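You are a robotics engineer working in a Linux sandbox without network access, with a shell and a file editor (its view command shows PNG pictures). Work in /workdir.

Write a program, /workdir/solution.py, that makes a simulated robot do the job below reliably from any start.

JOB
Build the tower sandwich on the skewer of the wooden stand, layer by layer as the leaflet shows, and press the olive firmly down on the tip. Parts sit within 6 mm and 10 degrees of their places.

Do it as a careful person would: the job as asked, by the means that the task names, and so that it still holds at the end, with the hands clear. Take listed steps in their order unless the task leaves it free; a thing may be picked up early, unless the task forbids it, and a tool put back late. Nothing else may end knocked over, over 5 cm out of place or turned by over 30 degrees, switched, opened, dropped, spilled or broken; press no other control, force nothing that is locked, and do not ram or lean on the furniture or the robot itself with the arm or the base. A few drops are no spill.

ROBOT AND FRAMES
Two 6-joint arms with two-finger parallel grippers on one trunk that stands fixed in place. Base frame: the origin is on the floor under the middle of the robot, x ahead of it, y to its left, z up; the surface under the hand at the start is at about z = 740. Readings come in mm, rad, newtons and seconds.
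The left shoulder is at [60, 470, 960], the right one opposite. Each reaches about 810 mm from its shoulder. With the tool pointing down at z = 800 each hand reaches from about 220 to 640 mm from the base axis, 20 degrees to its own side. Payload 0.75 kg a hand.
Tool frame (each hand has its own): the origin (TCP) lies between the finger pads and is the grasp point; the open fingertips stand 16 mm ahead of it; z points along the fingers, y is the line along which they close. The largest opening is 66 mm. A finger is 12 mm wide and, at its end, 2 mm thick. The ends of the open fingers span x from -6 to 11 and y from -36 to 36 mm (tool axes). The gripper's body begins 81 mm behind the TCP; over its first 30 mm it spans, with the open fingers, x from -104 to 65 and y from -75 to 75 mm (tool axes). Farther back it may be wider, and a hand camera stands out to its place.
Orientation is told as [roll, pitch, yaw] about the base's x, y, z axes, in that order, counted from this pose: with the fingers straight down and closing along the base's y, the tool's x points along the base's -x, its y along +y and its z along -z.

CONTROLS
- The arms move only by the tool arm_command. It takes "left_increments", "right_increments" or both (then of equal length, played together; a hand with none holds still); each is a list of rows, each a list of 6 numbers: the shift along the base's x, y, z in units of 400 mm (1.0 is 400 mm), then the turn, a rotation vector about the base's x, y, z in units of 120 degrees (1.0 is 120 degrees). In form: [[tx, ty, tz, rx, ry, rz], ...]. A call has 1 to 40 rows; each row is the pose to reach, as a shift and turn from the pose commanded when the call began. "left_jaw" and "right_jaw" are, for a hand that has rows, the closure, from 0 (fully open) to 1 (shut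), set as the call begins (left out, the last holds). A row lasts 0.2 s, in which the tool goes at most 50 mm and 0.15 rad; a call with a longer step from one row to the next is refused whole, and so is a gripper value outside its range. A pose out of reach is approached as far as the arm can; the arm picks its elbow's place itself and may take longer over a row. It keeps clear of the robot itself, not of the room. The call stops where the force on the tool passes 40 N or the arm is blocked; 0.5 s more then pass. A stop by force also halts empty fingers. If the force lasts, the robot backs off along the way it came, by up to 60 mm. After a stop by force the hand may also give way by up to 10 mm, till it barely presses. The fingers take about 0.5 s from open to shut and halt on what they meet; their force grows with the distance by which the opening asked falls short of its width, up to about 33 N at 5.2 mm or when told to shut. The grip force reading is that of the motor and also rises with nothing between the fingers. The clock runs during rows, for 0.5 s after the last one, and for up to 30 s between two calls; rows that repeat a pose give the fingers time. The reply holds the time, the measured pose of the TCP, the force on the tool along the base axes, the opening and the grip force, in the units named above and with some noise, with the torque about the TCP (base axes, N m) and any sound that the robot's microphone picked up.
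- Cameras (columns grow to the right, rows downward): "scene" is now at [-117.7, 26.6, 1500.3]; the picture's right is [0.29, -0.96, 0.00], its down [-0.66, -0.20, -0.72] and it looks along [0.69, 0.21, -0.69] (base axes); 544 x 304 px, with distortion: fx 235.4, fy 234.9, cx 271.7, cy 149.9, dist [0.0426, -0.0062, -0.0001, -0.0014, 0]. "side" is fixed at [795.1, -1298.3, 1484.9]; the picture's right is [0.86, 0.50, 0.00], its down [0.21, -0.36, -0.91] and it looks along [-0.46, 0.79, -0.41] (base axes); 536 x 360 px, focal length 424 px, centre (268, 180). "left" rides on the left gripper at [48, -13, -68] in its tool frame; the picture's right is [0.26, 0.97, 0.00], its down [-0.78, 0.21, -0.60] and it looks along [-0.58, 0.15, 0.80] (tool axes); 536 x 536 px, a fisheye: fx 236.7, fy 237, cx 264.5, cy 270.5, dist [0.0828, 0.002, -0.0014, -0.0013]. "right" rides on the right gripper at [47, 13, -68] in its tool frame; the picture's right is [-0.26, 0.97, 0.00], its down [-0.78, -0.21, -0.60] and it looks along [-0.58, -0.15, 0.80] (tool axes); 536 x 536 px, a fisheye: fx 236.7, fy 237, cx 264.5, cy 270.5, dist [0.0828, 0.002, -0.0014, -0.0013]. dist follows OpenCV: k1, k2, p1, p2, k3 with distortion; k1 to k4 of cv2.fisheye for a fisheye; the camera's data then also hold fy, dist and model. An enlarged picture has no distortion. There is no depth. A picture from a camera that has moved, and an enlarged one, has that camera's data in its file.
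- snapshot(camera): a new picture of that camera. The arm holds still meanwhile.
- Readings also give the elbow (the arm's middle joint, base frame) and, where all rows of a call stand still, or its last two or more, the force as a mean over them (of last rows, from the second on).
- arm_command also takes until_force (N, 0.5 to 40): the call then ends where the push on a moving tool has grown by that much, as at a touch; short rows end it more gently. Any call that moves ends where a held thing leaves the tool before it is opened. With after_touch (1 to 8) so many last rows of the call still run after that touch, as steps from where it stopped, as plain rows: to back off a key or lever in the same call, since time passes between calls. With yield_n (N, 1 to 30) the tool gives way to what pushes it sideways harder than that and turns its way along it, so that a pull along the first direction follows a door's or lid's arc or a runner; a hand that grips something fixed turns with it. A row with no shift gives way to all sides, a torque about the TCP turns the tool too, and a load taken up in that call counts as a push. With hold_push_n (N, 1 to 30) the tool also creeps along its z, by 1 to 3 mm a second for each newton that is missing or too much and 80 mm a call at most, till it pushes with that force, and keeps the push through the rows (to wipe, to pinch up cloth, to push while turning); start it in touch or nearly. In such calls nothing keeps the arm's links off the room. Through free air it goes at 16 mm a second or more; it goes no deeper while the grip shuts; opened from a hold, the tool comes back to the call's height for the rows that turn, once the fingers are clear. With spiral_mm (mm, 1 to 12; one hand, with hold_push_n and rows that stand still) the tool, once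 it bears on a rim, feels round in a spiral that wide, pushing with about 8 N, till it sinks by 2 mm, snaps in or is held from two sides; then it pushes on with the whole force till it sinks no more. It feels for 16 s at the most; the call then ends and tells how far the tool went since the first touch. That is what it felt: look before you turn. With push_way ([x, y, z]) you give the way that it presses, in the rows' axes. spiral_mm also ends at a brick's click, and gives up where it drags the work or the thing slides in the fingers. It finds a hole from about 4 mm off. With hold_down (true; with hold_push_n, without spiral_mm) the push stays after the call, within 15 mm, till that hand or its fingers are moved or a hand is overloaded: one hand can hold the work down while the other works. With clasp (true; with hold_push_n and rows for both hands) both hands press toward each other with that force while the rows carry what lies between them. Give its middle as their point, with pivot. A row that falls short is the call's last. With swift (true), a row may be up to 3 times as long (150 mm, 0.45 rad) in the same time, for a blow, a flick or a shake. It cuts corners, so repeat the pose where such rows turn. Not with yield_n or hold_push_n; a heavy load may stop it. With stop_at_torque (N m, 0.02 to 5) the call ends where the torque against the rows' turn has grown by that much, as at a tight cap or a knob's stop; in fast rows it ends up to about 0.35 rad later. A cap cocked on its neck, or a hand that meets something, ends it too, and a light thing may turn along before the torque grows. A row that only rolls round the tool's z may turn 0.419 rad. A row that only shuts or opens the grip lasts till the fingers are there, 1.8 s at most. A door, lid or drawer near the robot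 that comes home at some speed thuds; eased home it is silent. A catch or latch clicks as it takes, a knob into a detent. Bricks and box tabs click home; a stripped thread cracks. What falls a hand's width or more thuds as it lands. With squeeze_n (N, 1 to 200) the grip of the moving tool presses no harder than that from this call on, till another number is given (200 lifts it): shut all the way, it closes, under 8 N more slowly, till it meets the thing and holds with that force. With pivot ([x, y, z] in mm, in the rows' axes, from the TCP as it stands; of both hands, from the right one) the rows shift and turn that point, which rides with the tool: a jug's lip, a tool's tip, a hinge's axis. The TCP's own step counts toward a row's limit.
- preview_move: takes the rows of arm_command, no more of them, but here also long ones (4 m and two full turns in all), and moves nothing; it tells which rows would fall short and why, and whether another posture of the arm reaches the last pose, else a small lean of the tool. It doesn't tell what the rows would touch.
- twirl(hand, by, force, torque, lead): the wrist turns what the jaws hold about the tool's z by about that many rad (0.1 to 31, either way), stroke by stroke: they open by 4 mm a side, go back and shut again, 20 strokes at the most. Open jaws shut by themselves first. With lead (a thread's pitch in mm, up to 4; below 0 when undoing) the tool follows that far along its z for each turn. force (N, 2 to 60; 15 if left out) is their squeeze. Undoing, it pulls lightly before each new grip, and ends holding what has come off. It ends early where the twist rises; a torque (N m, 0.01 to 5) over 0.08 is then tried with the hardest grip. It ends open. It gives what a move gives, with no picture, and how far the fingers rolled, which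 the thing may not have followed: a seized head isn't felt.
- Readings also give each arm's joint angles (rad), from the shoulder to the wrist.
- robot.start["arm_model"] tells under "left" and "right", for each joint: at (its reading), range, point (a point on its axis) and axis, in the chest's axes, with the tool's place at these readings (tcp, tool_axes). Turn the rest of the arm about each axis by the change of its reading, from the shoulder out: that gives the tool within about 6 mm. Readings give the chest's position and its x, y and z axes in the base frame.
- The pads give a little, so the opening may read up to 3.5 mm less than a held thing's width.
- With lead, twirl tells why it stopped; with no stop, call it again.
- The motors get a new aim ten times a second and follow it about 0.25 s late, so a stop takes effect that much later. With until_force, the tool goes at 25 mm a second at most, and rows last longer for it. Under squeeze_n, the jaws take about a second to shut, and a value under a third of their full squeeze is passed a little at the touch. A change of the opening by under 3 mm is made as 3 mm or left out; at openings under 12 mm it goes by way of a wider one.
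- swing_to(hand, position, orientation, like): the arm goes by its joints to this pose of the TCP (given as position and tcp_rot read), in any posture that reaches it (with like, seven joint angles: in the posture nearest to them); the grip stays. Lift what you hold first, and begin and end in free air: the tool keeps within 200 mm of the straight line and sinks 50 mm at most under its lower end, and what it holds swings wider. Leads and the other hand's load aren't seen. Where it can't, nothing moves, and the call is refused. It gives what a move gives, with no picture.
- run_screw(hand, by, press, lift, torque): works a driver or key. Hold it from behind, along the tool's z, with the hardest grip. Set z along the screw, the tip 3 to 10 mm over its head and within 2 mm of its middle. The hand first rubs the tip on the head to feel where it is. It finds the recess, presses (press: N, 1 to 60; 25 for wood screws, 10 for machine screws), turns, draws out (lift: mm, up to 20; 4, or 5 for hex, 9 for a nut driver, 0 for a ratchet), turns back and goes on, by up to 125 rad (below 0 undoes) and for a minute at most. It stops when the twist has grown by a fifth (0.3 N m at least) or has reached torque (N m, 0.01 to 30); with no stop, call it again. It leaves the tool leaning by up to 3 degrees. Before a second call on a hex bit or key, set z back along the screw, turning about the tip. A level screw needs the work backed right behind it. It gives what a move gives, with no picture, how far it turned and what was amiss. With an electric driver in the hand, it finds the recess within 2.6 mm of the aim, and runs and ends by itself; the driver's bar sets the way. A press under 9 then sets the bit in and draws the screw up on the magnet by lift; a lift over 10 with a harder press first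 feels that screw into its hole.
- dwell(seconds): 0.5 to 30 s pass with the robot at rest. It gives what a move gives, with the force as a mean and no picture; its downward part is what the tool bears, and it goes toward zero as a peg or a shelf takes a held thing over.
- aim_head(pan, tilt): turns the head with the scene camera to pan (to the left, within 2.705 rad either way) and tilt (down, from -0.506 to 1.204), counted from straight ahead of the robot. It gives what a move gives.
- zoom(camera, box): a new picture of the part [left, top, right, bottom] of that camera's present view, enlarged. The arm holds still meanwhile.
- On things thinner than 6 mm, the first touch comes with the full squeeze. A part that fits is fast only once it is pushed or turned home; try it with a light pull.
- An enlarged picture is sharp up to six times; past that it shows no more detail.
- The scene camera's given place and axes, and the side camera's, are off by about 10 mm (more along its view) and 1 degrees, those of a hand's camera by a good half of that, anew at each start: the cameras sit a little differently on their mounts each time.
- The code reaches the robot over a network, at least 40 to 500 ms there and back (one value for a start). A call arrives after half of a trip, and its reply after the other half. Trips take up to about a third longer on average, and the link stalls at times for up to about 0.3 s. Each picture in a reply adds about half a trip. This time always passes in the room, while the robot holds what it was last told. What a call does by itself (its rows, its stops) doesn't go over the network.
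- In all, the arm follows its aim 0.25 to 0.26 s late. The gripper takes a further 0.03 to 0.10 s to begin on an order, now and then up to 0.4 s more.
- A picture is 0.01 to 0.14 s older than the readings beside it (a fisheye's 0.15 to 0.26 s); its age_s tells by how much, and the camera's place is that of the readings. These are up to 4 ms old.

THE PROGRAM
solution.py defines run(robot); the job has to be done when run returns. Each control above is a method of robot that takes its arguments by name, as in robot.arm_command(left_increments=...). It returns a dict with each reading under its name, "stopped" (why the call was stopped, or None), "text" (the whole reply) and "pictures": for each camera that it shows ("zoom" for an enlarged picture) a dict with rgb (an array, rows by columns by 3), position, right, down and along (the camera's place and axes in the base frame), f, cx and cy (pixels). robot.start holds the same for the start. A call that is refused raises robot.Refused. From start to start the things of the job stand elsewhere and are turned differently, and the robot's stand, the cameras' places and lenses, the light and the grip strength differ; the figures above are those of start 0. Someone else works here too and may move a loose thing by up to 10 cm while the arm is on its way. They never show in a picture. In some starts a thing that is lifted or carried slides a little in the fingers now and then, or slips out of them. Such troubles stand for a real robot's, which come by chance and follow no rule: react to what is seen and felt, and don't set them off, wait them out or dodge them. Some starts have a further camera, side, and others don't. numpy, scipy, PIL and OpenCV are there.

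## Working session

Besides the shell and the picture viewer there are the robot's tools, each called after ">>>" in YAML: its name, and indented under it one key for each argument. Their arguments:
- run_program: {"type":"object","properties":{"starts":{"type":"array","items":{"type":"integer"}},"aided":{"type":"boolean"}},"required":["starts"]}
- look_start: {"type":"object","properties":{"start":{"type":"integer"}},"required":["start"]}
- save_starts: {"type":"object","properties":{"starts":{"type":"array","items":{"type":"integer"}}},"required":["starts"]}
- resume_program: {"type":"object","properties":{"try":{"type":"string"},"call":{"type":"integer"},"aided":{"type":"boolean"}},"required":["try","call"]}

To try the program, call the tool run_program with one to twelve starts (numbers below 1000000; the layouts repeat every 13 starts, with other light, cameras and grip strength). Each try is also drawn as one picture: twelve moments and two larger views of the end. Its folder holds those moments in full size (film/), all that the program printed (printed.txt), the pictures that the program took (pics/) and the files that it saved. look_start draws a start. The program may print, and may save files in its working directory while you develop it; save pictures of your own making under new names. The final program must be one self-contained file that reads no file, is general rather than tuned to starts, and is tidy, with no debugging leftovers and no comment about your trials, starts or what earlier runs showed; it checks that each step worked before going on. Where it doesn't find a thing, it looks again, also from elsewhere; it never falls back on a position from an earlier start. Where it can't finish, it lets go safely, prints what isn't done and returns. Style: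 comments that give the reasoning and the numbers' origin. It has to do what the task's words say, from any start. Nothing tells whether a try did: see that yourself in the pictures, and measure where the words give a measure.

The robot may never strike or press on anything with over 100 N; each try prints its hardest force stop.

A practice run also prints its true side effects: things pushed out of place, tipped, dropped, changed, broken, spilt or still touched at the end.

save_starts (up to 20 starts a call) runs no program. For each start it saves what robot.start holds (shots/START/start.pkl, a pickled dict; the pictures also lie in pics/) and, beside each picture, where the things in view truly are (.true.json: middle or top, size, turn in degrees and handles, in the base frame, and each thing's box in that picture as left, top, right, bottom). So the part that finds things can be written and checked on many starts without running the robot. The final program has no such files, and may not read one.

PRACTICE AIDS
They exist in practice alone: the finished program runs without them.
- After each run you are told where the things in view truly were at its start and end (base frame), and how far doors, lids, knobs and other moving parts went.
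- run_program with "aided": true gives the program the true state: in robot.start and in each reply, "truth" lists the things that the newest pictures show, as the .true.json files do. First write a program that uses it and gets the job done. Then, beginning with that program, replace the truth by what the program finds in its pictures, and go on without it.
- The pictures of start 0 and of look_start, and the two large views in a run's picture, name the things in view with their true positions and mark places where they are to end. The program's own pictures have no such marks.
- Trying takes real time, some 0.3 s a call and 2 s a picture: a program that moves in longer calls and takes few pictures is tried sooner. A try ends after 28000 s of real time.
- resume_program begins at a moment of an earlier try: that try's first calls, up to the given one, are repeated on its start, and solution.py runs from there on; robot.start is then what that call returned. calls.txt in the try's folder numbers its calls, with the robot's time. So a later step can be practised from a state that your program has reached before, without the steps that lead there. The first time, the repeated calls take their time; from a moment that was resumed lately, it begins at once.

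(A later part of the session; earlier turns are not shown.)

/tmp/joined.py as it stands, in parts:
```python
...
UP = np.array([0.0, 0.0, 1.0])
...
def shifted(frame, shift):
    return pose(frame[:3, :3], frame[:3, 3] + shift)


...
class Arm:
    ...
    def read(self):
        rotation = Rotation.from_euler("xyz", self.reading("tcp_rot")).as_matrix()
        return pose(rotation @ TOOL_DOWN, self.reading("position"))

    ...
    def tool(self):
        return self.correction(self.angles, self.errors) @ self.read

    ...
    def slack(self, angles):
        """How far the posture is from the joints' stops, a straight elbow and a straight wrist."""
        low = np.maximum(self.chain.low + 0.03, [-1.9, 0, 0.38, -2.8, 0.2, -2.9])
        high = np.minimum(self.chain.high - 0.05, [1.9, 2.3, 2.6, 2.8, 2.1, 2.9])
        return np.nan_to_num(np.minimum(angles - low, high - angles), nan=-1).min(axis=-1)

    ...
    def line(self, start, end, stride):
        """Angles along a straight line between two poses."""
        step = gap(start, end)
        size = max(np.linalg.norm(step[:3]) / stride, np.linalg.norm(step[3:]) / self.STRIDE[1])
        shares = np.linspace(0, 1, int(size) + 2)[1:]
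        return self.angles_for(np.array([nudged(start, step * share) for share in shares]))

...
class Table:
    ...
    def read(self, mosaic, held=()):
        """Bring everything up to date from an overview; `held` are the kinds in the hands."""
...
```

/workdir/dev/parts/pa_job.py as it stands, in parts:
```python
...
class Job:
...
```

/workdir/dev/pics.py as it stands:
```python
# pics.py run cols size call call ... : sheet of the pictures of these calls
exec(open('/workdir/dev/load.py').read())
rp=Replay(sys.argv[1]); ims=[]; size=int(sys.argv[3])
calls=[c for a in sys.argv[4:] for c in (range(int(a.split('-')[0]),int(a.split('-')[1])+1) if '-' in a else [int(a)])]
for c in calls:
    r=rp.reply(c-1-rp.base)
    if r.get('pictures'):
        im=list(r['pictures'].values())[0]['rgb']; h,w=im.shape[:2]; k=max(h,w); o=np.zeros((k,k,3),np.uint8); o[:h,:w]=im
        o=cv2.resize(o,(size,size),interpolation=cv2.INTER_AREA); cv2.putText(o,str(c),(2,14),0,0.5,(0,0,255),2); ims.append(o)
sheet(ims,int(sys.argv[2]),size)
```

```bash
cd /workdir && ls shots | tr '\n' ' '; for s in 27 28 30 32 34; do echo "== $s"; grep -E "FETCHED|FAILED|Trouble|Error|LAYER|DROP" runs/023_start$s/log.txt | cut -c1-150; done
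```

```text
0 1 10 11 12 2 3 4 5 6 7 8 9 == 27
 137 LAYER olive at (592, 9, 765) tilt 0.00 [-0.  0.  1.] left lean -0.75 cost 0.9 
 144 found FETCHED olive 0
 144 DROP olive [594.17  12.32 797.49]
 155 LAYER olive at (591, 11, 765) tilt 0.00 [-0.  0.  1.] left lean -0.7 cost 0.8 
 157 <run_path>.Trouble: the olive isn't where it should be < take:1806 locate:1784 outline_of:647 best_blob:639
 165 LAYER olive at (524, 82, 765) tilt 0.00 [-0. -0.  1.] left lean -0.7 cost 0.0 
 172 found FETCHED olive 1
 172 DROP olive [525.55  83.4  801.13]
 181 LAYER olive at (523, 82, 765) tilt 0.00 [-0. -0.  1.] left lean -0.7 cost 0.0 
 190 found FETCHED olive 0
 190 DROP olive [523.54  84.34 800.43]
 199 LAYER frankfurter at (306, 301, 760) tilt 0.00 [-0. -0.  1.] left lean -0.7 cost 0.0 
 206 found FETCHED frankfurter 0
 206 DROP frankfurter [306.56 301.91 803.58]
 215 LAYER frankfurter at (306, 301, 760) tilt 0.00 [-0. -0.  1.] left lean -0.7 cost 0.0 
 222 found FETCHED frankfurter 0
 222 DROP frankfurter [307.27 302.52 803.78]
 231 LAYER cherry tomato at (491, 31, 763) tilt 0.00 [-0. -0.  1.] left lean -0.66 cost 0.3 
 239 found FETCHED cherry tomato 0
 239 DROP cherry tomato [490.41  32.15 796.73]
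 249 LAYER cherry tomato at (490, 32, 763) tilt 0.00 [-0. -0.  1.] left lean -0.66 cost 0.4 
 257 found FETCHED cherry tomato 0
 257 DROP cherry tomato [490.36  32.98 797.56]
 267 LAYER olive at (521, 83, 765) tilt 0.00 [-0.  0.  1.] left lean -0.7 cost 0.0 
 274 found FETCHED olive 0
 274 DROP olive [522.07  83.92 801.59]
 283 LAYER olive at (520, 83, 765) tilt 0.00 [-0. -0.  1.] left lean -0.7 cost 0.0 
 291 found FETCHED olive 0
 291 DROP olive [520.64  84.22 798.64]
 300 LAYER olive at (519, 83, 765) tilt 0.00 [-0. -0.  1.] left lean -0.7 cost 0.0 
 307 found FETCHED olive 0
 307 DROP olive [518.65  85.31 799.98]
 316 LAYER frankfurter at (306, 302, 760) tilt 0.00 [-0. -0.  1.] left lean -0.7 cost 0.0 
 324 found FETCHED frankfurter 0
 324 DROP frankfurter [305.28 302.66 803.59]
 333 LAYER cherry tomato at (490, 34, 763) tilt 0.00 [-0. -0.  1.] left lean -0.66 cost 0.5 
 344 found FETCHED cherry tomato 0
 344 DROP cherry tomato [491.46  32.41 804.98]
 354 LAYER olive at (517, 84, 765) tilt 0.00 [-0. -0.  1.] left lean -0.7 cost 0.0 
 363 found FETCHED olive 0
 363 DROP olive [518.71  86.13 801.82]
== 28
 138 LAYER olive at (532, -55, 765) tilt 0.00 [-0.  0.  1.] right lean -0.75 cost 1.4 
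 149 found FETCHED olive 0
 149 DROP olive [534.17 -55.15 806.  ]
 158 LAYER olive at (532, -54, 765) tilt 0.00 [-0.  0.  1.] right lean -0.75 cost 1.4 
 168 found FETCHED olive 0
 168 DROP olive [534.56 -54.78 803.7 ]
 177 LAYER olive at (532, -54, 765) tilt 0.00 [-0.  0.  1.] right lean -0.75 cost 1.4 
 184 found FETCHED olive 0
 184 DROP olive [534.12 -55.25 802.97]
 193 LAYER frankfurter at (329, 141, 764) tilt 1.57 [-0.42  0.91  0.  ] left lean -0.75 cost 0.6 
 204 found FETCHED frankfurter 0
 204 DROP frankfurter [331.88 142.11 799.11]
 213 LAYER frankfurter at (339, 145, 764) tilt 1.57 [-0.67  0.74 -0.  ] left lean -0.87 cost 2.7 
 222 found FETCHED frankfurter 0
 222 DROP frankfurter [331.66 141.77 799.24]
 231 LAYER cherry tomato at (414, -58, 763) tilt 0.00 [-0. -0.  1.] left lean -0.7 cost 0.0 
 241 found FETCHED cherry tomato 0
 241 DROP cherry tomato [411.91 -57.07 794.1 ]
 251 LAYER cherry tomato at (412, -56, 763) tilt 0.00 [-0.  0.  1.] left lean -0.7 cost 0.0 
 260 found FETCHED cherry tomato 0
 260 DROP cherry tomato [409.68 -55.33 798.17]
 270 LAYER olive at (532, -55, 765) tilt 0.00 [-0.  0.  1.] right lean -0.75 cost 1.4 
 277 found FETCHED olive 0
 277 DROP olive [531.99 -54.86 801.92]
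 286 LAYER olive at (530, -54, 765) tilt 0.00 [-0.  0.  1.] right lean -0.75 cost 1.4 
 293 found FETCHED olive 0
 293 DROP olive [530.47 -55.38 804.48]
 302 LAYER olive at (528, -54, 765) tilt 0.00 [-0.  0.  1.] left lean -0.66 cost 1.4 
 311 found FETCHED olive 0
 311 DROP olive [530.32 -53.08 797.61]
 323 LAYER frankfurter at (340, 145, 764) tilt 1.57 [-0.65  0.76 -0.  ] left lean -1.17 cost 3.8 
 325 <run_path>.Trouble: the frankfurter can't be gripped as planned < take:1810
 333 LAYER frankfurter at (332, 144, 760) tilt 0.00 [ 0. -0.  1.] left lean -0.7 cost 0.0 
 340 found FETCHED frankfurter 1
 340 DROP frankfurter [327.96 143.71 800.21]
 349 LAYER cherry tomato at (409, -55, 763) tilt 0.00 [-0.  0.  1.] left lean -0.7 cost 0.0 
 357 found FETCHED cherry tomato 0
 357 DROP cherry tomato [408.83 -53.14 796.22]
 367 LAYER olive at (496, -5, 762) tilt 1.57 [-0.64  0.77  0.  ] right lean -0.7 cost 16.5 RELAY
 375 <run_path>.Trouble: the olive isn't in the fingers as it should be < take:1825 check_grip:1837
 383 LAYER olive at (498, -7, 762) tilt 1.57 [ 0.63 -0.78 -0.  ] right lean -0.7 cost 16.5 RELAY
 391 <run_path>.Trouble: the olive isn't in the fingers as it should be < take:1825 check_grip:1837
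 399 LAYER olive at (497, -7, 762) tilt 1.57 [ 0.61 -0.79  0.  ] right lean -0.7 cost 16.5 RELAY
 409 <run_path>.Trouble: the olive isn't in the fingers as it should be < take:1825 check_grip:1837
 417 LAYER olive at (499, -8, 762) tilt 1.57 [ 0.56 -0.83 -0.  ] right lean -0.7 cost 16.5 RELAY
 426 <run_path>.Trouble: the olive isn't in the fingers as it should be < take:1825 check_grip:1837
 434 LAYER olive at (500, -7, 762) tilt 1.57 [-0.48  0.88  0.  ] right lean -0.7 cost 16.5 RELAY
 441 <run_path>.Trouble: the olive isn't in the fingers as it should be < take:1825 check_grip:1837
 449 LAYER olive at (501, -7, 762) tilt 1.57 [-0.49  0.87  0.  ] right lean -0.7 cost 16.5 RELAY
 459 <run_path>.Trouble: the olive isn't in the fingers as it should be < take:1825 check_grip:1837
 467 LAYER olive at (502, -8, 762) tilt 1.57 [-0.5   0.86  0.  ] right lean -0.7 cost 16.5 RELAY
 478 <run_path>.Trouble: the olive isn't in the fingers as it should be < take:1825 check_grip:1837
 478 found FAILED olive
== 30
 141 LAYER olive at (549, 24, 765) tilt 0.00 [-0.  0.  1.] right lean -0.7 cost 2.0 
 150 found FETCHED olive 0
 150 DROP olive [554.97  20.88 801.77]
 159 LAYER olive at (552, 22, 765) tilt 0.00 [-0.  0.  1.] right lean -0.7 cost 1.4 
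 169 found FETCHED olive 0
 169 DROP olive [551.59  18.79 801.18]
 178 LAYER olive at (549, 20, 765) tilt 0.00 [-0.  0.  1.] right lean -0.7 cost 1.5 
 185 found FETCHED olive 0
 185 DROP olive [551.13  16.95 798.46]
 194 LAYER frankfurter at (339, 169, 764) tilt 1.57 [-0.47  0.88 -0.  ] left lean -0.75 cost 0.6 
 196 <run_path>.Trouble: the frankfurter doesn't lie as it seemed to < take:1806 locate:1793
 204 LAYER frankfurter at (338, 170, 764) tilt 1.57 [-0.55  0.83 -0.  ] left lean -0.75 cost 1.0 
 206 <run_path>.Trouble: the frankfurter doesn't lie as it seemed to < take:1806 locate:1793
 214 LAYER frankfurter at (338, 170, 764) tilt 1.57 [-0.55  0.83 -0.  ] left lean -0.75 cost 1.0 
 216 <run_path>.Trouble: the frankfurter doesn't lie as it seemed to < take:1806 locate:1793
 224 LAYER frankfurter at (339, 170, 764) tilt 1.57 [-0.5   0.87 -0.  ] left lean -0.75 cost 0.7 
 226 <run_path>.Trouble: the frankfurter doesn't lie as it seemed to < take:1806 locate:1793
 234 LAYER frankfurter at (339, 169, 764) tilt 1.57 [-0.47  0.88 -0.  ] left lean -0.75 cost 0.6 
 236 <run_path>.Trouble: the frankfurter doesn't lie as it seemed to < take:1806 locate:1793
 244 LAYER frankfurter at (339, 170, 764) tilt 1.57 [-0.49  0.87 -0.  ] left lean -0.75 cost 0.6 
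 246 <run_path>.Trouble: the frankfurter doesn't lie as it seemed to < take:1806 locate:1793
 254 LAYER frankfurter at (339, 169, 764) tilt 1.57 [-0.47  0.88 -0.  ] left lean -0.75 cost 0.6 
 256 <run_path>.Trouble: the frankfurter doesn't lie as it seemed to < take:1806 locate:1793
 256 found FAILED frankfurter
 264 LAYER frankfurter at (339, 169, 764) tilt 1.57 [-0.47  0.88 -0.  ] left lean -0.75 cost 0.6 
 266 <run_path>.Trouble: the frankfurter doesn't lie as it seemed to < take:1806 locate:1793
 274 LAYER frankfurter at (339, 170, 764) tilt 1.57 [-0.49  0.87 -0.  ] left lean -0.75 cost 0.6 
 276 <run_path>.Trouble: the frankfurter doesn't lie as it seemed to < take:1806 locate:1793
 284 LAYER frankfurter at (339, 169, 764) tilt 1.57 [-0.47  0.88 -0.  ] left lean -0.75 cost 0.6 
 286 <run_path>.Trouble: the frankfurter doesn't lie as it seemed to < take:1806 locate:1793
 294 LAYER frankfurter at (339, 169, 764) tilt 1.57 [-0.47  0.88 -0.  ] left lean -0.75 cost 0.6 
 296 <run_path>.Trouble: the frankfurter doesn't lie as it seemed to < take:1806 locate:1793
 304 LAYER frankfurter at (339, 170, 764) tilt 1.57 [-0.55  0.83 -0.  ] left lean -0.75 cost 1.0 
 306 <run_path>.Trouble: the frankfurter doesn't lie as it seemed to < take:1806 locate:1793
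 314 LAYER frankfurter at (338, 170, 764) tilt 1.57 [-0.56  0.83 -0.  ] left lean -0.75 cost 1.0 
 316 <run_path>.Trouble: the frankfurter doesn't lie as it seemed to < take:1806 locate:1793
 324 LAYER frankfurter at (339, 169, 764) tilt 1.57 [-0.47  0.89 -0.  ] left lean -0.75 cost 0.6 
 326 <run_path>.Trouble: the frankfurter doesn't lie as it seemed to < take:1806 locate:1793
 326 found FAILED frankfurter
 334 LAYER cherry tomato at (370, -187, 763) tilt 0.00 [-0.  0.  1.] right lean -0.7 cost 0.0 
 342 found FETCHED cherry tomato 0
 342 DROP cherry tomato [ 370.82 -188.29  804.05]
 351 LAYER cherry tomato at (370, -189, 763) tilt 0.00 [-0.  0.  1.] right lean -0.7 cost 0.0 
 359 found FETCHED cherry tomato 0
 359 DROP cherry tomato [ 370.87 -188.54  807.78]
 368 LAYER olive at (549, 18, 765) tilt 0.00 [-0. -0.  1.] right lean -0.7 cost 1.3 
 377 found FETCHED olive 0
 377 DROP olive [552.02  16.03 798.57]
 386 LAYER olive at (549, 17, 765) tilt 0.00 [-0.  0.  1.] right lean -0.7 cost 1.2 
 396 found FETCHED olive 0
 396 DROP olive [547.93  14.87 801.02]
 405 LAYER olive at (545, 16, 765) tilt 0.00 [-0. -0.  1.] right lean -0.7 cost 1.4 
 414 found FETCHED olive 0
 414 DROP olive [547.61  14.54 800.96]
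 423 LAYER frankfurter at (339, 170, 764) tilt 1.57 [-0.5   0.87 -0.  ] left lean -0.75 cost 0.7 
 425 <run_path>.Trouble: the frankfurter doesn't lie as it seemed to < take:1806 locate:1793
 433 LAYER frankfurter at (339, 169, 764) tilt 1.57 [-0.48  0.88 -0.  ] left lean -0.75 cost 0.6 
 435 <run_path>.Trouble: the frankfurter doesn't lie as it seemed to < take:1806 locate:1793
 443 LAYER frankfurter at (339, 170, 764) tilt 1.57 [-0.49  0.87 -0.  ] left lean -0.75 cost 0.7 
 445 <run_path>.Trouble: the frankfurter doesn't lie as it seemed to < take:1806 locate:1793
 453 LAYER frankfurter at (339, 170, 764) tilt 1.57 [-0.51  0.86 -0.  ] left lean -0.75 cost 0.7 
 455 <run_path>.Trouble: the frankfurter doesn't lie as it seemed to < take:1806 locate:1793
 463 LAYER frankfurter at (339, 170, 764) tilt 1.57 [-0.49  0.87 -0.  ] left lean -0.75 cost 0.7 
 465 <run_path>.Trouble: the frankfurter doesn't lie as it seemed to < take:1806 locate:1793
 473 LAYER frankfurter at (339, 170, 764) tilt 1.57 [-0.54  0.84 -0.  ] left lean -0.75 cost 0.9 
 475 <run_path>.Trouble: the frankfurter doesn't lie as it seemed to < take:1806 locate:1793
 483 LAYER frankfurter at (339, 169, 764) tilt 1.57 [-0.47  0.88 -0.  ] left lean -0.75 cost 0.6 
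 485 <run_path>.Trouble: the frankfurter doesn't lie as it seemed to < take:1806 locate:1793
 485 found FAILED frankfurter
 493 LAYER cherry tomato at (371, -189, 763) tilt 0.00 [-0.  0.  1.] right lean -0.7 cost 0.0 
 501 found FETCHED cherry tomato 0
 501 DROP cherry tomato [ 371.34 -189.    806.59]
 510 LAYER olive at (544, 15, 765) tilt 0.00 [-0.  0.  1.] right lean -0.7 cost 1.5 
 520 found FETCHED olive 0
 520 DROP olive [546.19  12.71 800.62]
== 32
 140 LAYER olive at (619, -12, 765) tilt 0.00 [-0. -0.  1.] right lean -0.75 cost 1.9 
 150 found FETCHED olive 0
 150 DROP olive [622.6  -12.76 798.79]
 161 LAYER olive at (619, -12, 765) tilt 0.00 [-0. -0.  1.] right lean -0.75 cost 1.8 
 168 found FETCHED olive 0
 168 DROP olive [620.05 -16.31 796.35]
 179 LAYER olive at (617, -15, 765) tilt 0.00 [-0.  0.  1.] right lean -0.75 cost 1.6 
 186 found FETCHED olive 0
 186 DROP olive [618.44 -17.59 799.92]
 195 LAYER frankfurter at (357, 342, 760) tilt 0.00 [0. 0. 1.] left lean -0.7 cost 0.0 
 202 found FETCHED frankfurter 0
 202 DROP frankfurter [358.   342.07 804.56]
 211 LAYER frankfurter at (356, 342, 760) tilt 0.00 [-0.  0.  1.] left lean -0.7 cost 0.0 
 218 found FETCHED frankfurter 0
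 218 DROP frankfurter [359.62 343.28 806.69]
 227 LAYER cherry tomato at (374, 144, 763) tilt 0.00 [-0. -0.  1.] left lean -0.7 cost 0.0 
 235 found FETCHED cherry tomato 0
 235 DROP cherry tomato [374.79 141.3  806.26]
 245 LAYER cherry tomato at (374, 142, 763) tilt 0.00 [-0. -0.  1.] left lean -0.7 cost 0.0 
 253 found FETCHED cherry tomato 0
 253 DROP cherry tomato [373.55 142.15 804.51]
 263 LAYER olive at (616, -16, 765) tilt 0.00 [-0.  0.  1.] right lean -0.75 cost 1.5 
 272 found FETCHED olive 0
 272 DROP olive [617.51 -17.02 800.35]
 281 LAYER olive at (615, -16, 765) tilt 0.00 [-0.  0.  1.] right lean -0.75 cost 1.5 
 288 found FETCHED olive 0
 288 DROP olive [615.91 -20.   797.01]
 299 LAYER olive at (613, -19, 765) tilt 0.00 [-0.  0.  1.] right lean -0.75 cost 1.3 
 308 found FETCHED olive 0
 308 DROP olive [616.34 -20.94 799.42]
 319 LAYER frankfurter at (359, 343, 760) tilt 0.00 [-0.  0.  1.] left lean -0.7 cost 0.0 
 326 found FETCHED frankfurter 0
 326 DROP frankfurter [360.61 343.65 805.66]
 335 LAYER cherry tomato at (373, 143, 763) tilt 0.00 [-0. -0.  1.] left lean -0.7 cost 0.0 
 342 found FETCHED cherry tomato 0
 342 DROP cherry tomato [374.13 139.67 805.22]
 351 LAYER olive at (613, -21, 765) tilt 0.00 [-0.  0.  1.] right lean -0.75 cost 1.3 
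 359 found FETCHED olive 0
 359 DROP olive [617.77 -24.58 801.9 ]
== 34
 137 LAYER olive at (566, -40, 765) tilt 0.00 [-0.  0.  1.] right lean -0.75 cost 1.3 
 146 found FETCHED olive 0
 146 DROP olive [567.86 -40.66 801.57]
 156 LAYER olive at (566, -40, 765) tilt 0.00 [-0.  0.  1.] right lean -0.75 cost 1.3 
 165 found FETCHED olive 0
 165 DROP olive [568.   -43.07 802.85]
 175 LAYER olive at (567, -42, 765) tilt 0.00 [-0.  0.  1.] right lean -0.75 cost 1.3 
 184 found FETCHED olive 0
 184 DROP olive [569.17 -44.81 801.54]
 194 LAYER frankfurter at (454, 311, 760) tilt 0.00 [ 0. -0.  1.] left lean -0.7 cost 0.0 
 201 found FETCHED frankfurter 0
 201 DROP frankfurter [455.93 310.55 805.47]
 210 LAYER frankfurter at (455, 311, 760) tilt 0.00 [ 0. -0.  1.] left lean -0.7 cost 0.0 
 218 found FETCHED frankfurter 0
 218 DROP frankfurter [456.21 309.43 805.48]
 227 LAYER cherry tomato at (430, -37, 763) tilt 0.00 [-0. -0.  1.] left lean -0.7 cost 0.1 
 236 found FETCHED cherry tomato 0
 236 DROP cherry tomato [429.79 -37.64 802.89]
 246 LAYER cherry tomato at (429, -37, 763) tilt 0.00 [-0. -0.  1.] left lean -0.7 cost 0.1 
 254 found FETCHED cherry tomato 0
 254 DROP cherry tomato [429.09 -38.27 801.38]
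 264 LAYER olive at (568, -44, 765) tilt 0.00 [-0.  0.  1.] right lean -0.75 cost 1.1 
 273 found FETCHED olive 0
 273 DROP olive [567.33 -46.79 800.41]
 283 LAYER olive at (565, -46, 765) tilt 0.00 [-0.  0.  1.] right lean -0.75 cost 1.1 
 293 found FETCHED olive 0
 293 DROP olive [566.22 -48.66 799.94]
 303 LAYER olive at (564, -48, 765) tilt 0.00 [-0.  0.  1.] right lean -0.75 cost 1.2 
 312 found FETCHED olive 0
 312 DROP olive [562.95 -51.6  799.36]
 322 LAYER frankfurter at (455, 310, 760) tilt 0.00 [ 0. -0.  1.] left lean -0.7 cost 0.0 
 329 found FETCHED frankfurter 0
 329 DROP frankfurter [454.85 309.21 805.92]
 338 LAYER cherry tomato at (429, -37, 763) tilt 0.00 [-0. -0.  1.] left lean -0.7 cost 0.0 
 347 found FETCHED cherry tomato 0
 347 DROP cherry tomato [427.84 -37.53 801.29]
 357 LAYER olive at (561, -51, 765) tilt 0.00 [-0.  0.  1.] right lean -0.75 cost 1.1 
 360 <run_path>.Trouble: the olive isn't where it should be < take:1806 locate:1784 outline_of:647 best_blob:639
 369 LAYER olive at (563, -135, 765) tilt 0.00 [-0.  0.  1.] right lean -0.75 cost 1.0 
 379 found FETCHED olive 1
 379 DROP olive [ 563.41 -137.69  804.24]
```

>>> save_starts:
  starts: [37,200,201,202,203,204,205,206,207,208,209,210,211,212,213,214,215,216,217,218]

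```text
shots/37: start.pkl, pics/000_scene.true.json, pics/000_right.true.json, pics/000_left.true.json, pics/000_side.true.json
shots/200: start.pkl, pics/000_scene.true.json, pics/000_right.true.json, pics/000_left.true.json, pics/000_side.true.json
shots/201: start.pkl, pics/000_scene.true.json, pics/000_right.true.json, pics/000_left.true.json, pics/000_side.true.json
shots/202: start.pkl, pics/000_scene.true.json, pics/000_right.true.json, pics/000_left.true.json, pics/000_side.true.json
shots/203: start.pkl, pics/000_scene.true.json, pics/000_right.true.json, pics/000_left.true.json, pics/000_side.true.json
shots/204: start.pkl, pics/000_scene.true.json, pics/000_right.true.json, pics/000_left.true.json, pics/000_side.true.json
shots/205: start.pkl, pics/000_scene.true.json, pics/000_right.true.json, pics/000_left.true.json, pics/000_side.true.json
shots/206: start.pkl, pics/000_scene.true.json, pics/000_right.true.json, pics/000_left.true.json, pics/000_side.true.json
shots/207: start.pkl, pics/000_scene.true.json, pics/000_right.true.json, pics/000_left.true.json, pics/000_side.true.json
shots/208: start.pkl, pics/000_scene.true.json, pics/000_right.true.json, pics/000_left.true.json, pics/000_side.true.json
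shots/209: start.pkl, pics/000_scene.true.json, pics/000_right.true.json, pics/000_left.true.json, pics/000_side.true.json
shots/210: start.pkl, pics/000_scene.true.json, pics/000_right.true.json, pics/000_left.true.json, pics/000_side.true.json
shots/211: start.pkl, pics/000_scene.true.json, pics/000_right.true.json, pics/000_left.true.json, pics/000_side.true.json
shots/212: start.pkl, pics/000_scene.true.json, pics/000_right.true.json, pics/000_left.true.json, pics/000_side.true.json
shots/213: start.pkl, pics/000_scene.true.json, pics/000_right.true.json, pics/000_left.true.json, pics/000_side.true.json
shots/214: start.pkl, pics/000_scene.true.json, pics/000_right.true.json, pics/000_left.true.json, pics/000_side.true.json
shots/215: start.pkl, pics/000_scene.true.json, pics/000_right.true.json, pics/000_left.true.json, pics/000_side.true.json
shots/216: start.pkl, pics/000_scene.true.json, pics/000_right.true.json, pics/000_left.true.json, pics/000_side.true.json
shots/217: start.pkl, pics/000_scene.true.json, pics/000_right.true.json, pics/000_left.true.json, pics/000_side.true.json
shots/218: start.pkl, pics/000_scene.true.json, pics/000_right.true.json, pics/000_left.true.json, pics/000_side.true.json
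```

```bash
cd /workdir && sed -n '/^ 194/,/^ 208/p' runs/023_start30/log.txt | cut -c1-170; grep -n "at grip" runs/023_start28/log.txt | tail -3; cat > dev/t42.py <<'E'
exec(open('/workdir/dev/load.py').read())
for s in [37]+list(range(200,219))+list(range(13)):
    class R: start=pickle.load(open(f'/workdir/shots/{s}/start.pkl','rb')); Refused=Exception
    job=Job(R); out=[]
    for arm in job.arms:
        t=shifted(arm.tool, UP * max(1090 - arm.tool[2, 3], 0)); path=arm.line(arm.tool,t,15)
        out.append("%s slack %.2f -> %.2f %s"%(arm.tool[:3,3].round(),arm.slack(arm.angles),arm.slack(path).min(), arm.angles))
    print(s,*out,'side' in R.start['pictures'])
E
python3 dev/t42.py; python3 dev/pics.py 023_start30 3 500 195-196 205-206; 
```

```text
 194   grown? 0.00 3.8 [26.39  0.53  0.61]
 194   found olive at (549, 18, 765) tilt 0.00
 194 table 0 [439.27  47.58] 89.2 19 []
 194 LAYER frankfurter at (339, 169, 764) tilt 1.57 [-0.47  0.88 -0.  ] left lean -0.75 cost 0.6 
 196   merged
 196   locate [-13.03  -0.33  -4.  ] [ 0. -0.  1.] 2.16
 196 <run_path>.Trouble: the frankfurter doesn't lie as it seemed to < take:1806 locate:1793
 204   grown? 0.00 3.7 [26.58  0.53  0.61]
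 204   found frankfurter at (338, 170, 764) tilt 1.57
 204 table 0 [439.27  47.58] 89.2 19 []
 204 LAYER frankfurter at (338, 170, 764) tilt 1.57 [-0.55  0.83 -0.  ] left lean -0.75 cost 1.0 
 206   merged
 206   locate [-13.23  -1.    -4.  ] [ 0. -0.  1.] 2.02
 206 <run_path>.Trouble: the frankfurter doesn't lie as it seemed to < take:1806 locate:1793
 214   grown? 0.00 3.8 [26.5   0.53  0.61]
 214   found frankfurter at (338, 170, 764) tilt 1.57
 214 table 0 [439.28  47.57] 89.2 19 []
 214 LAYER frankfurter at (338, 170, 764) tilt 1.57 [-0.55  0.83 -0.  ] left lean -0.75 cost 1.0 
 216   merged
 216   locate [-12.99  -1.33  -4.  ] [ 0. -0.  1.] 1.97
 216 <run_path>.Trouble: the frankfurter doesn't lie as it seemed to < take:1806 locate:1793
 224   grown? 0.00 3.7 [26.45  0.53  0.61]
 224   found frankfurter at (339, 170, 764) tilt 1.57
 224 table 0 [439.27  47.58] 89.2 19 []
 224 LAYER frankfurter at (339, 170, 764) tilt 1.57 [-0.5   0.87 -0.  ] left lean -0.75 cost 0.7 
 226   merged
 226   locate [-13.33  -0.75  -4.  ] [ 0. -0.  1.] 2.21
 226 <run_path>.Trouble: the frankfurter doesn't lie as it seemed to < take:1806 locate:1793
 234   grown? 0.00 3.7 [26.47  0.53  0.61]
 234   found frankfurter at (339, 169, 764) tilt 1.57
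 234 table 0 [439.27  47.58] 89.2 19 []
 234 LAYER frankfurter at (339, 169, 764) tilt 1.57 [-0.47  0.88 -0.  ] left lean -0.75 cost 0.6 
 236   merged
 236   locate [-13.05  -0.5   -4.  ] [ 0. -0.  1.] 2.06
 236 <run_path>.Trouble: the frankfurter doesn't lie as it seemed to < take:1806 locate:1793
 244   grown? 0.00 3.7 [26.54  0.53  0.61]
 244   found frankfurter at (339, 170, 764) tilt 1.57
 244 table 0 [439.27  47.58] 89.2 19 []
 244 LAYER frankfurter at (339, 170, 764) tilt 1.57 [-0.49  0.87 -0.  ] left lean -0.75 cost 0.6 
 246   merged
 246   locate [-13.44  -0.73  -4.  ] [ 0. -0.  1.] 2.22
 246 <run_path>.Trouble: the frankfurter doesn't lie as it seemed to < take:1806 locate:1793
 254   grown? 0.00 3.7 [26.56  0.53  0.61]
 254   found frankfurter at (339, 169, 764) tilt 1.57
 254 table 0 [439.27  47.58] 89.2 19 []
 254 LAYER frankfurter at (339, 169, 764) tilt 1.57 [-0.47  0.88 -0.  ] left lean -0.75 cost 0.6 
 256   merged
 256   locate [-12.93  -0.4   -4.  ] [-0.  0.  1.] 2.64
 256 <run_path>.Trouble: the frankfurter doesn't lie as it seemed to < take:1806 locate:1793
 256 found FAILED frankfurter
 264   grown? 0.00 3.6 [26.64  0.53  0.61]
 264   found frankfurter at (339, 169, 764) tilt 1.57
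 264 table 0 [439.27  47.57] 89.2 19 []
 264 LAYER frankfurter at (339, 169, 764) tilt 1.57 [-0.47  0.88 -0.  ] left lean -0.75 cost 0.6 
 266   merged
 266   locate [-13.03  -0.62  -4.  ] [ 0. -0.  1.] 1.96
 266 <run_path>.Trouble: the frankfurter doesn't lie as it seemed to < take:1806 locate:1793
 274   grown? 0.00 3.8 [26.32  0.53  0.61]
 274   found frankfurter at (339, 170, 764) tilt 1.57
 274 table 0 [439.27  47.58] 89.2 19 []
 274 LAYER frankfurter at (339, 170, 764) tilt 1.57 [-0.49  0.87 -0.  ] left lean -0.75 cost 0.6 
 276   merged
 276   locate [-13.18  -0.82  -4.  ] [ 0. -0.  1.] 2.00
 276 <run_path>.Trouble: the frankfurter doesn't lie as it seemed to < take:1806 locate:1793
 284   grown? 0.00 3.8 [26.44  0.53  0.61]
 284   found frankfurter at (339, 169, 764) tilt 1.57
 284 table 0 [439.27  47.56] 89.2 19 []
 284 LAYER frankfurter at (339, 169, 764) tilt 1.57 [-0.47  0.88 -0.  ] left lean -0.75 cost 0.6 
 286   merged
 286   locate [-12.83  -0.29  -4.  ] [0. 0. 1.] 2.83
 286 <run_path>.Trouble: the frankfurter doesn't lie as it seemed to < take:1806 locate:1793
 294   grown? 0.00 3.8 [26.42  0.53  0.61]
 294   found frankfurter at (339, 169, 764) tilt 1.57
 294 table 0 [439.27  47.56] 89.2 19 []
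 294 LAYER frankfurter at (339, 169, 764) tilt 1.57 [-0.47  0.88 -0.  ] left lean -0.75 cost 0.6 
 296   merged
 296   locate [-13.33  -0.41  -4.  ] [ 0. -0.  1.] 2.04
 296 <run_path>.Trouble: the frankfurter doesn't lie as it seemed to < take:1806 locate:1793
 304   grown? 0.00 3.7 [26.59  0.53  0.61]
 304   found frankfurter at (339, 170, 764) tilt 1.57
 304 table 0 [439.27  47.58] 89.2 19 []
 304 LAYER frankfurter at (339, 170, 764) tilt 1.57 [-0.55  0.83 -0.  ] left lean -0.75 cost 1.0 
 306   merged
 306   locate [-13.44  -1.02  -4.  ] [ 0. -0.  1.] 2.25
 306 <run_path>.Trouble: the frankfurter doesn't lie as it seemed to < take:1806 locate:1793
 314   grown? 0.00 3.7 [26.46  0.53  0.61]
 314   found frankfurter at (338, 170, 764) tilt 1.57
 314 table 0 [439.27  47.56] 89.2 19 []
 314 LAYER frankfurter at (338, 170, 764) tilt 1.57 [-0.56  0.83 -0.  ] left lean -0.75 cost 1.0 
 316   merged
 316   locate [-13.21  -1.26  -4.  ] [ 0. -0.  1.] 1.99
 316 <run_path>.Trouble: the frankfurter doesn't lie as it seemed to < take:1806 locate:1793
 324   grown? 0.00 3.7 [26.53  0.53  0.61]
 324   found frankfurter at (339, 169, 764) tilt 1.57
 324 table 0 [439.27  47.56] 89.2 19 []
 324 LAYER frankfurter at (339, 169, 764) tilt 1.57 [-0.47  0.89 -0.  ] left lean -0.75 cost 0.6 
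 326   merged
 326   locate [-13.21  -0.68  -4.  ] [ 0. -0.  1.] 2.23
 326 <run_path>.Trouble: the frankfurter doesn't lie as it seemed to < take:1806 locate:1793
 326 found FAILED frankfurter
 334   grown? 0.00 3.8 [26.42  0.53  0.61]
 334   found frankfurter at (339, 170, 764) tilt 1.57
 334 table 0 [439.27  47.58] 89.2 19 []
 334 LAYER cherry tomato at (370, -187, 763) tilt 0.00 [-0.  0.  1.] right lean -0.7 cost 0.0 
 336   locate [ 1.07 -0.19 -0.03] [-0.  0.  1.] 0.13
 336     both [ 1.03 -0.19 -0.06] [-0.  0.  1.] 0.17
 339   at grip [-0.6   1.33 -0.81 -0.08 -0.07 -0.03]
 342   held [0.3 0.1] 0.61 swing 1.0 0.79 width 23.2 4.2
 342 found FETCHED cherry tomato 0
 342 DROP cherry tomato [ 370.82 -188.29  804.05]
 351   grown? 0.00 3.8 [26.54  0.53  0.61]
 351   found cherry tomato at (370, -189, 763) tilt 0.00
 351 table 0 [439.27  47.57] 89.2 19 []
 351 LAYER cherry tomato at (370, -189, 763) tilt 0.00 [-0.  0.  1.] right lean -0.7 cost 0.0 
 353   locate [-1.   -0.02 -0.03] [-0.  0.  1.] 0.18
 353     both [-0.96 -0.02 -0.02] [-0.  0.  1.] 0.20
 356   at grip [-0.15  0.83 -0.65  0.1  -0.01 -0.06]
 359   held [0.  0.7] 0.68 swing 1.0 0.77 width 23.0 4.9
 359 found FETCHED cherry tomato 0
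 359 DROP cherry tomato [ 370.87 -188.54  807.78]
 368   grown? 0.00 3.7 [26.64  0.53  0.61]
 368   found cherry tomato at (371, -189, 763) tilt 0.00
 368 table 0 [439.27  47.58] 89.2 19 []
 368 LAYER olive at (549, 18, 765) tilt 0.00 [-0. -0.  1.] right lean -0.7 cost 1.3 
 370   locate [ 2.63 -0.89 -0.  ] [0. 0. 1.] 0.08
 370     both [ 2.62 -0.85 -0.03] [0. 0. 1.] 0.25
 374   at grip [-0.63 -0.47 -0.97 -0.02  0.16  0.25]
 377   held [0.25 0.9 ] 0.63 swing -0.0 0.00 width 17.9 6.9
 377 found FETCHED olive 0
 377 DROP olive [552.02  16.03 798.57]
 386   grown? 0.00 3.7 [26.61  0.53  0.61]
 386   found olive at (549, 17, 765) tilt 0.00
 386 table 0 [439.27  47.56] 89.2 19 []
 386 LAYER olive at (549, 17, 765) tilt 0.00 [-0.  0.  1.] right lean -0.7 cost 1.2 
 388   locate [ 2.62 -0.91 -0.  ] [0. 0. 1.] 0.10
 388     both [ 2.6  -0.86 -0.03] [0. 0. 1.] 0.26
 393   at grip [-2.59 -1.49 -4.33 -0.12  0.31  0.43]
 396   held [0.25 0.6 ] 0.62 swing -0.0 0.00 width 18.8 3.4
 396 found FETCHED olive 0
 396 DROP olive [547.93  14.87 801.02]
 405   grown? 0.00 3.7 [26.53  0.53  0.61]
 405   found olive at (545, 16, 765) tilt 0.00
 405 table 0 [439.27  47.57] 89.2 19 []
 405 LAYER olive at (545, 16, 765) tilt 0.00 [-0. -0.  1.] right lean -0.7 cost 1.4 
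 407   locate [ 2.88 -1.09 -0.  ] [0. 0. 1.] 0.20
 407     both [ 2.85 -1.05 -0.03] [-0.  0.  1.] 0.35
 411   at grip [ 0.09 -0.19 -0.38 -0.01 -0.03  0.09]
 414   held [-0.35  0.6 ] 0.65 swing 0.0 0.00 width 17.4 6.1
 414 found FETCHED olive 0
 414 DROP olive [547.61  14.54 800.96]
 423   grown? 0.00 3.8 [26.46  0.53  0.61]
 423   found olive at (544, 15, 765) tilt 0.00
 423 table 0 [439.27  47.58] 89.2 19 []
 423 LAYER frankfurter at (339, 170, 764) tilt 1.57 [-0.5   0.87 -0.  ] left lean -0.75 cost 0.7 
 425   merged
 425   locate [-13.21  -0.61  -4.  ] [0. 0. 1.] 2.53
 425 <run_path>.Trouble: the frankfurter doesn't lie as it seemed to < take:1806 locate:1793
 433   grown? 0.00 3.7 [26.59  0.53  0.61]
 433   found frankfurter at (339, 169, 764) tilt 1.57
 433 table 0 [439.27  47.57] 89.2 19 []
 433 LAYER frankfurter at (339, 169, 764) tilt 1.57 [-0.48  0.88 -0.  ] left lean -0.75 cost 0.6 
 435   merged
 435   locate [-13.17  -0.49  -4.  ] [0. 0. 1.] 2.61
 435 <run_path>.Trouble: the frankfurter doesn't lie as it seemed to < take:1806 locate:1793
 443   grown? 0.00 3.7 [26.64  0.53  0.61]
 443   found frankfurter at (339, 170, 764) tilt 1.57
 443 table 0 [439.27  47.57] 89.2 19 []
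 443 LAYER frankfurter at (339, 170, 764) tilt 1.57 [-0.49  0.87 -0.  ] left lean -0.75 cost 0.7 
 445   merged
 445   locate [-13.26  -1.    -4.  ] [ 0. -0.  1.] 2.15
 445 <run_path>.Trouble: the frankfurter doesn't lie as it seemed to < take:1806 locate:1793
 453   grown? 0.00 3.7 [26.55  0.53  0.61]
 453   found frankfurter at (339, 170, 764) tilt 1.57
 453 table 0 [439.27  47.57] 89.2 19 []
 453 LAYER frankfurter at (339, 170, 764) tilt 1.57 [-0.51  0.86 -0.  ] left lean -0.75 cost 0.7 
 455   merged
 455   locate [-13.43  -0.83  -4.  ] [ 0. -0.  1.] 2.27
 455 <run_path>.Trouble: the frankfurter doesn't lie as it seemed to < take:1806 locate:1793
 463   grown? 0.00 3.8 [26.53  0.53  0.61]
 463   found frankfurter at (339, 170, 764) tilt 1.57
 463 table 0 [439.27  47.58] 89.2 19 []
 463 LAYER frankfurter at (339, 170, 764) tilt 1.57 [-0.49  0.87 -0.  ] left lean -0.75 cost 0.7 
 465   merged
 465   locate [-13.14  -0.37  -4.  ] [ 0. -0.  1.] 2.13
 465 <run_path>.Trouble: the frankfurter doesn't lie as it seemed to < take:1806 locate:1793
 473   grown? 0.00 3.8 [26.44  0.53  0.61]
 473   found frankfurter at (339, 170, 764) tilt 1.57
 473 table 0 [439.27  47.57] 89.2 19 []
 473 LAYER frankfurter at (339, 170, 764) tilt 1.57 [-0.54  0.84 -0.  ] left lean -0.75 cost 0.9 
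 475   merged
 475   locate [-13.23  -1.01  -4.  ] [ 0. -0.  1.] 2.19
 475 <run_path>.Trouble: the frankfurter doesn't lie as it seemed to < take:1806 locate:1793
 483   grown? 0.00 3.7 [26.59  0.53  0.61]
 483   found frankfurter at (339, 169, 764) tilt 1.57
 483 table 0 [439.27  47.58] 89.2 19 []
 483 LAYER frankfurter at (339, 169, 764) tilt 1.57 [-0.47  0.88 -0.  ] left lean -0.75 cost 0.6 
 485   merged
 485   locate [-13.19  -0.46  -4.  ] [ 0. -0.  1.] 2.19
 485 <run_path>.Trouble: the frankfurter doesn't lie as it seemed to < take:1806 locate:1793
 485 found FAILED frankfurter
 493   grown? 0.00 3.8 [26.53  0.53  0.61]
 493   found frankfurter at (339, 169, 764) tilt 1.57
 493 table 0 [439.27  47.58] 89.2 19 []
 493 LAYER cherry tomato at (371, -189, 763) tilt 0.00 [-0.  0.  1.] right lean -0.7 cost 0.0 
 495   locate [ 1.29 -0.05 -0.03] [-0.  0.  1.] 0.20
 495     both [ 1.24 -0.07 -0.06] [-0.  0.  1.] 0.22
 498   at grip [ 0.16 -0.27 -0.97  0.13 -0.01  0.19]
 501   held [0.15 0.1 ] 0.56 swing 1.5 0.77 width 22.7 4.3
 501 found FETCHED cherry tomato 0
 501 DROP cherry tomato [ 371.34 -189.    806.59]
 510   grown? 0.00 3.8 [26.47  0.53  0.61]
 510   found cherry tomato at (371, -189, 763) tilt 0.00
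 510 table 0 [439.27  47.56] 89.2 19 []
 510 LAYER olive at (544, 15, 765) tilt 0.00 [-0.  0.  1.] right lean -0.7 cost 1.5 
 512   locate [ 3.06 -0.93 -0.  ] [0. 0. 1.] 0.13
 512     both [ 3.04 -0.89 -0.03] [0. 0. 1.] 0.30
 514   locate [0.1  0.28 0.03] [0. 0. 1.] 0.11
 514     both [ 0.08  0.31 -0.  ] [-0.  0.  1.] 0.26
 517   at grip [ 0.68 -0.48 -1.29 -0.34 -0.06 -0.  ]
 520   held [0.7 0.3] 0.67 swing -0.0 0.00 width 17.4 7.5
 520 found FETCHED olive 0
 520 DROP olive [546.19  12.71 800.62]
187: 438   at grip [ 0.47  0.16  0.95  0.1  -0.16 -0.24]
198: 456   at grip [ 0.69  0.54  1.27 -0.28  0.18  0.13]
209: 475   at grip [ 0.97  0.94  0.04  0.34  0.01 -0.33]
37 [348.  59. 969.] slack 0.51 -> -0.20 [-0.96  0.83  0.89 -0.    1.53 -0.96] [ 344. -238. 1059.] slack 0.52 -> 0.41 [0.68 1.35 1.34 0.   1.58 0.68] True
200 [ 276.   88. 1064.] slack 0.40 -> 0.31 [-1.05  1.08  0.97 -0.    1.7  -1.05] [ 264. -120. 1078.] slack 0.41 -> 0.37 [ 1.04  1.21  1.1  -0.    1.69  1.04] True
201 [ 341.   95. 1028.] slack 0.47 -> 0.23 [-0.93  0.97  0.93  0.    1.63 -0.93] [ 466. -327.  991.] slack 0.66 -> 0.33 [0.34 1.11 1.25 0.   1.44 0.34] True
202 [ 271.  104. 1082.] slack 0.37 -> 0.35 [-1.05  1.14  1.    0.    1.73 -1.05] [ 330. -127.  997.] slack 0.63 -> 0.31 [ 0.9   1.09  1.21 -0.    1.47  0.9 ] True
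203 [ 278.   87. 1081.] slack 0.34 -> 0.30 [-1.06  1.06  0.89  0.    1.76 -1.05] [ 314. -163. 1045.] slack 0.54 -> 0.38 [ 0.88  1.24  1.25 -0.    1.56  0.88] True
204 [ 318.  156. 1029.] slack 0.57 -> 0.37 [-0.88  1.21  1.26  0.    1.53 -0.88] [ 339. -101. 1027.] slack 0.48 -> 0.25 [0.92 1.   0.97 0.   1.62 0.92] True
205 [ 323.  146. 1022.] slack 0.58 -> 0.35 [-0.89  1.17  1.23 -0.    1.52 -0.89] [ 319. -154. 1024.] slack 0.59 -> 0.36 [ 0.88  1.2   1.27 -0.    1.51  0.88] True
206 [350.  50. 969.] slack 0.45 -> -1.00 [-0.97  0.8   0.83 -0.    1.55 -0.96] [ 297. -193. 1094.] slack 0.40 -> 0.40 [ 0.86  1.35  1.23 -0.    1.7   0.86] True
207 [ 334.  117. 1040.] slack 0.47 -> 0.29 [-0.91  1.06  1.01  0.    1.63 -0.91] [ 426. -288.  997.] slack 0.67 -> 0.36 [0.46 1.19 1.34 0.   1.43 0.46] True
208 [382. 170. 995.] slack 0.63 -> 0.31 [-0.75  1.08  1.19  0.    1.47 -0.75] [ 331. -127. 1047.] slack 0.47 -> 0.32 [0.9  1.1  1.05 0.   1.63 0.9 ] True
209 [ 262.  124. 1092.] slack 0.37 -> 0.37 [-1.04  1.22  1.07  0.    1.73 -1.04] [ 314. -163. 1089.] slack 0.38 -> 0.38 [ 0.88  1.23  1.09 -0.    1.72  0.88] True
210 [ 285.   54. 1043.] slack 0.41 -> 0.22 [-1.08  0.95  0.85  0.    1.69 -1.07] [ 369. -196.  999.] slack 0.66 -> 0.36 [ 0.73  1.17  1.32 -0.    1.44  0.72] True
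211 [342.  94. 990.] slack 0.59 -> 0.22 [-0.93  0.97  1.04 -0.    1.51 -0.93] [ 313. -165. 1070.] slack 0.45 -> 0.38 [ 0.88  1.24  1.18 -0.    1.65  0.88] True
212 [ 288.   33. 1049.] slack 0.28 -> -0.00 [-1.09  0.85  0.66 -0.    1.78 -1.09] [ 357. -218.  994.] slack 0.71 -> 0.39 [0.7  1.25 1.44 0.   1.39 0.7 ] True
213 [ 343.   87. 1011.] slack 0.50 -> 0.19 [-0.93  0.94  0.93 -0.    1.6  -0.93] [ 311. -170. 1090.] slack 0.39 -> 0.39 [0.87 1.25 1.12 0.   1.71 0.87] True
214 [ 342.   91. 1031.] slack 0.45 -> 0.21 [-0.93  0.96  0.89 -0.    1.65 -0.93] [ 302. -186. 1090.] slack 0.41 -> 0.41 [ 0.87  1.32  1.2  -0.    1.69  0.87] True
215 [ 342.   94. 1029.] slack 0.46 -> 0.23 [-0.93  0.97  0.92 -0.    1.64 -0.93] [ 326. -137.  993.] slack 0.66 -> 0.33 [ 0.9   1.12  1.27 -0.    1.44  0.9 ] True
216 [385. 164. 970.] slack 0.70 -> 0.29 [-0.76  1.04  1.23  0.    1.4  -0.75] [ 260. -129. 1093.] slack 0.37 -> 0.37 [ 1.04  1.24  1.09 -0.    1.73  1.04] True
217 [ 353.  225. 1033.] slack 0.59 -> 0.40 [-0.7   1.29  1.36  0.    1.51 -0.69] [ 273.  -99. 1080.] slack 0.37 -> 0.34 [1.05 1.12 0.97 0.   1.73 1.05] True
218 [ 329.  132. 1023.] slack 0.56 -> 0.33 [-0.9   1.12  1.16  0.    1.54 -0.9 ] [ 320. -152. 1030.] slack 0.57 -> 0.36 [ 0.89  1.19  1.24 -0.    1.53  0.89] True
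0 [ 334.  119. 1035.] slack 0.49 -> 0.30 [-0.91  1.07  1.04  0.    1.61 -0.91] [ 369. -196. 1006.] slack 0.64 -> 0.36 [ 0.73  1.18  1.3  -0.    1.46  0.73] True
1 [ 329.  130. 1039.] slack 0.50 -> 0.32 [-0.9   1.11  1.09  0.    1.6  -0.9 ] [ 268. -110. 1064.] slack 0.44 -> 0.35 [ 1.05  1.17  1.1  -0.    1.66  1.05] True
2 [ 334.  116. 1040.] slack 0.47 -> 0.29 [-0.91  1.05  1.01  0.    1.63 -0.91] [ 395. -256. 1054.] slack 0.50 -> 0.38 [ 0.57  1.24  1.22 -0.    1.6   0.56] True
3 [ 279.   78. 1062.] slack 0.39 -> 0.29 [-1.06  1.04  0.92  0.    1.71 -1.06] [ 265. -118. 1073.] slack 0.43 -> 0.37 [ 1.04  1.2   1.11 -0.    1.67  1.04] True
4 [ 347.   67. 1008.] slack 0.43 -> -0.05 [-0.95  0.86  0.81 -0.    1.64 -0.95] [ 417. -294. 1038.] slack 0.55 -> 0.38 [0.46 1.23 1.27 0.   1.55 0.46] True
5 [ 325.  141. 1054.] slack 0.47 -> 0.34 [-0.89  1.15  1.1   0.    1.63 -0.89] [ 350. -228. 1059.] slack 0.51 -> 0.40 [0.69 1.31 1.29 0.   1.59 0.69] True
6 [342.  92. 996.] slack 0.57 -> 0.22 [-0.93  0.96  1.01  0.    1.53 -0.93] [ 355. -221. 1001.] slack 0.69 -> 0.39 [0.7  1.26 1.43 0.   1.41 0.7 ] True
7 [ 377.  180. 1008.] slack 0.61 -> 0.33 [-0.74  1.12  1.21  0.    1.49 -0.74] [ 322. -147. 1043.] slack 0.52 -> 0.35 [ 0.89  1.18  1.17 -0.    1.58  0.89] True
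8 [344.  83. 969.] slack 0.63 -> 0.15 [-0.94  0.92  1.04  0.    1.47 -0.94] [ 423. -227.  992.] slack 0.65 -> 0.31 [ 0.59  1.09  1.22 -0.    1.45  0.59] True
9 [ 381.  230. 1002.] slack 0.67 -> 0.37 [-0.64  1.21  1.36  0.    1.43 -0.64] [ 280.  -76. 1049.] slack 0.44 -> 0.28 [ 1.06  1.04  0.96 -0.    1.66  1.06] True
10 [ 327.  138. 1018.] slack 0.58 -> 0.33 [-0.89  1.13  1.2  -0.    1.52 -0.89] [ 336. -110. 1017.] slack 0.54 -> 0.27 [ 0.92  1.03  1.05 -0.    1.56  0.92] True
11 [ 335.  113. 1006.] slack 0.58 -> 0.28 [-0.91  1.04  1.11  0.    1.52 -0.91] [ 338. -247. 1100.] slack 0.39 -> 0.39 [ 0.68  1.37  1.24 -0.    1.71  0.68] True
12 [386. 161. 970.] slack 0.69 -> 0.28 [-0.76  1.03  1.21  0.    1.41 -0.76] [ 344. -237. 1010.] slack 0.68 -> 0.41 [0.69 1.33 1.49 0.   1.42 0.69] True
```

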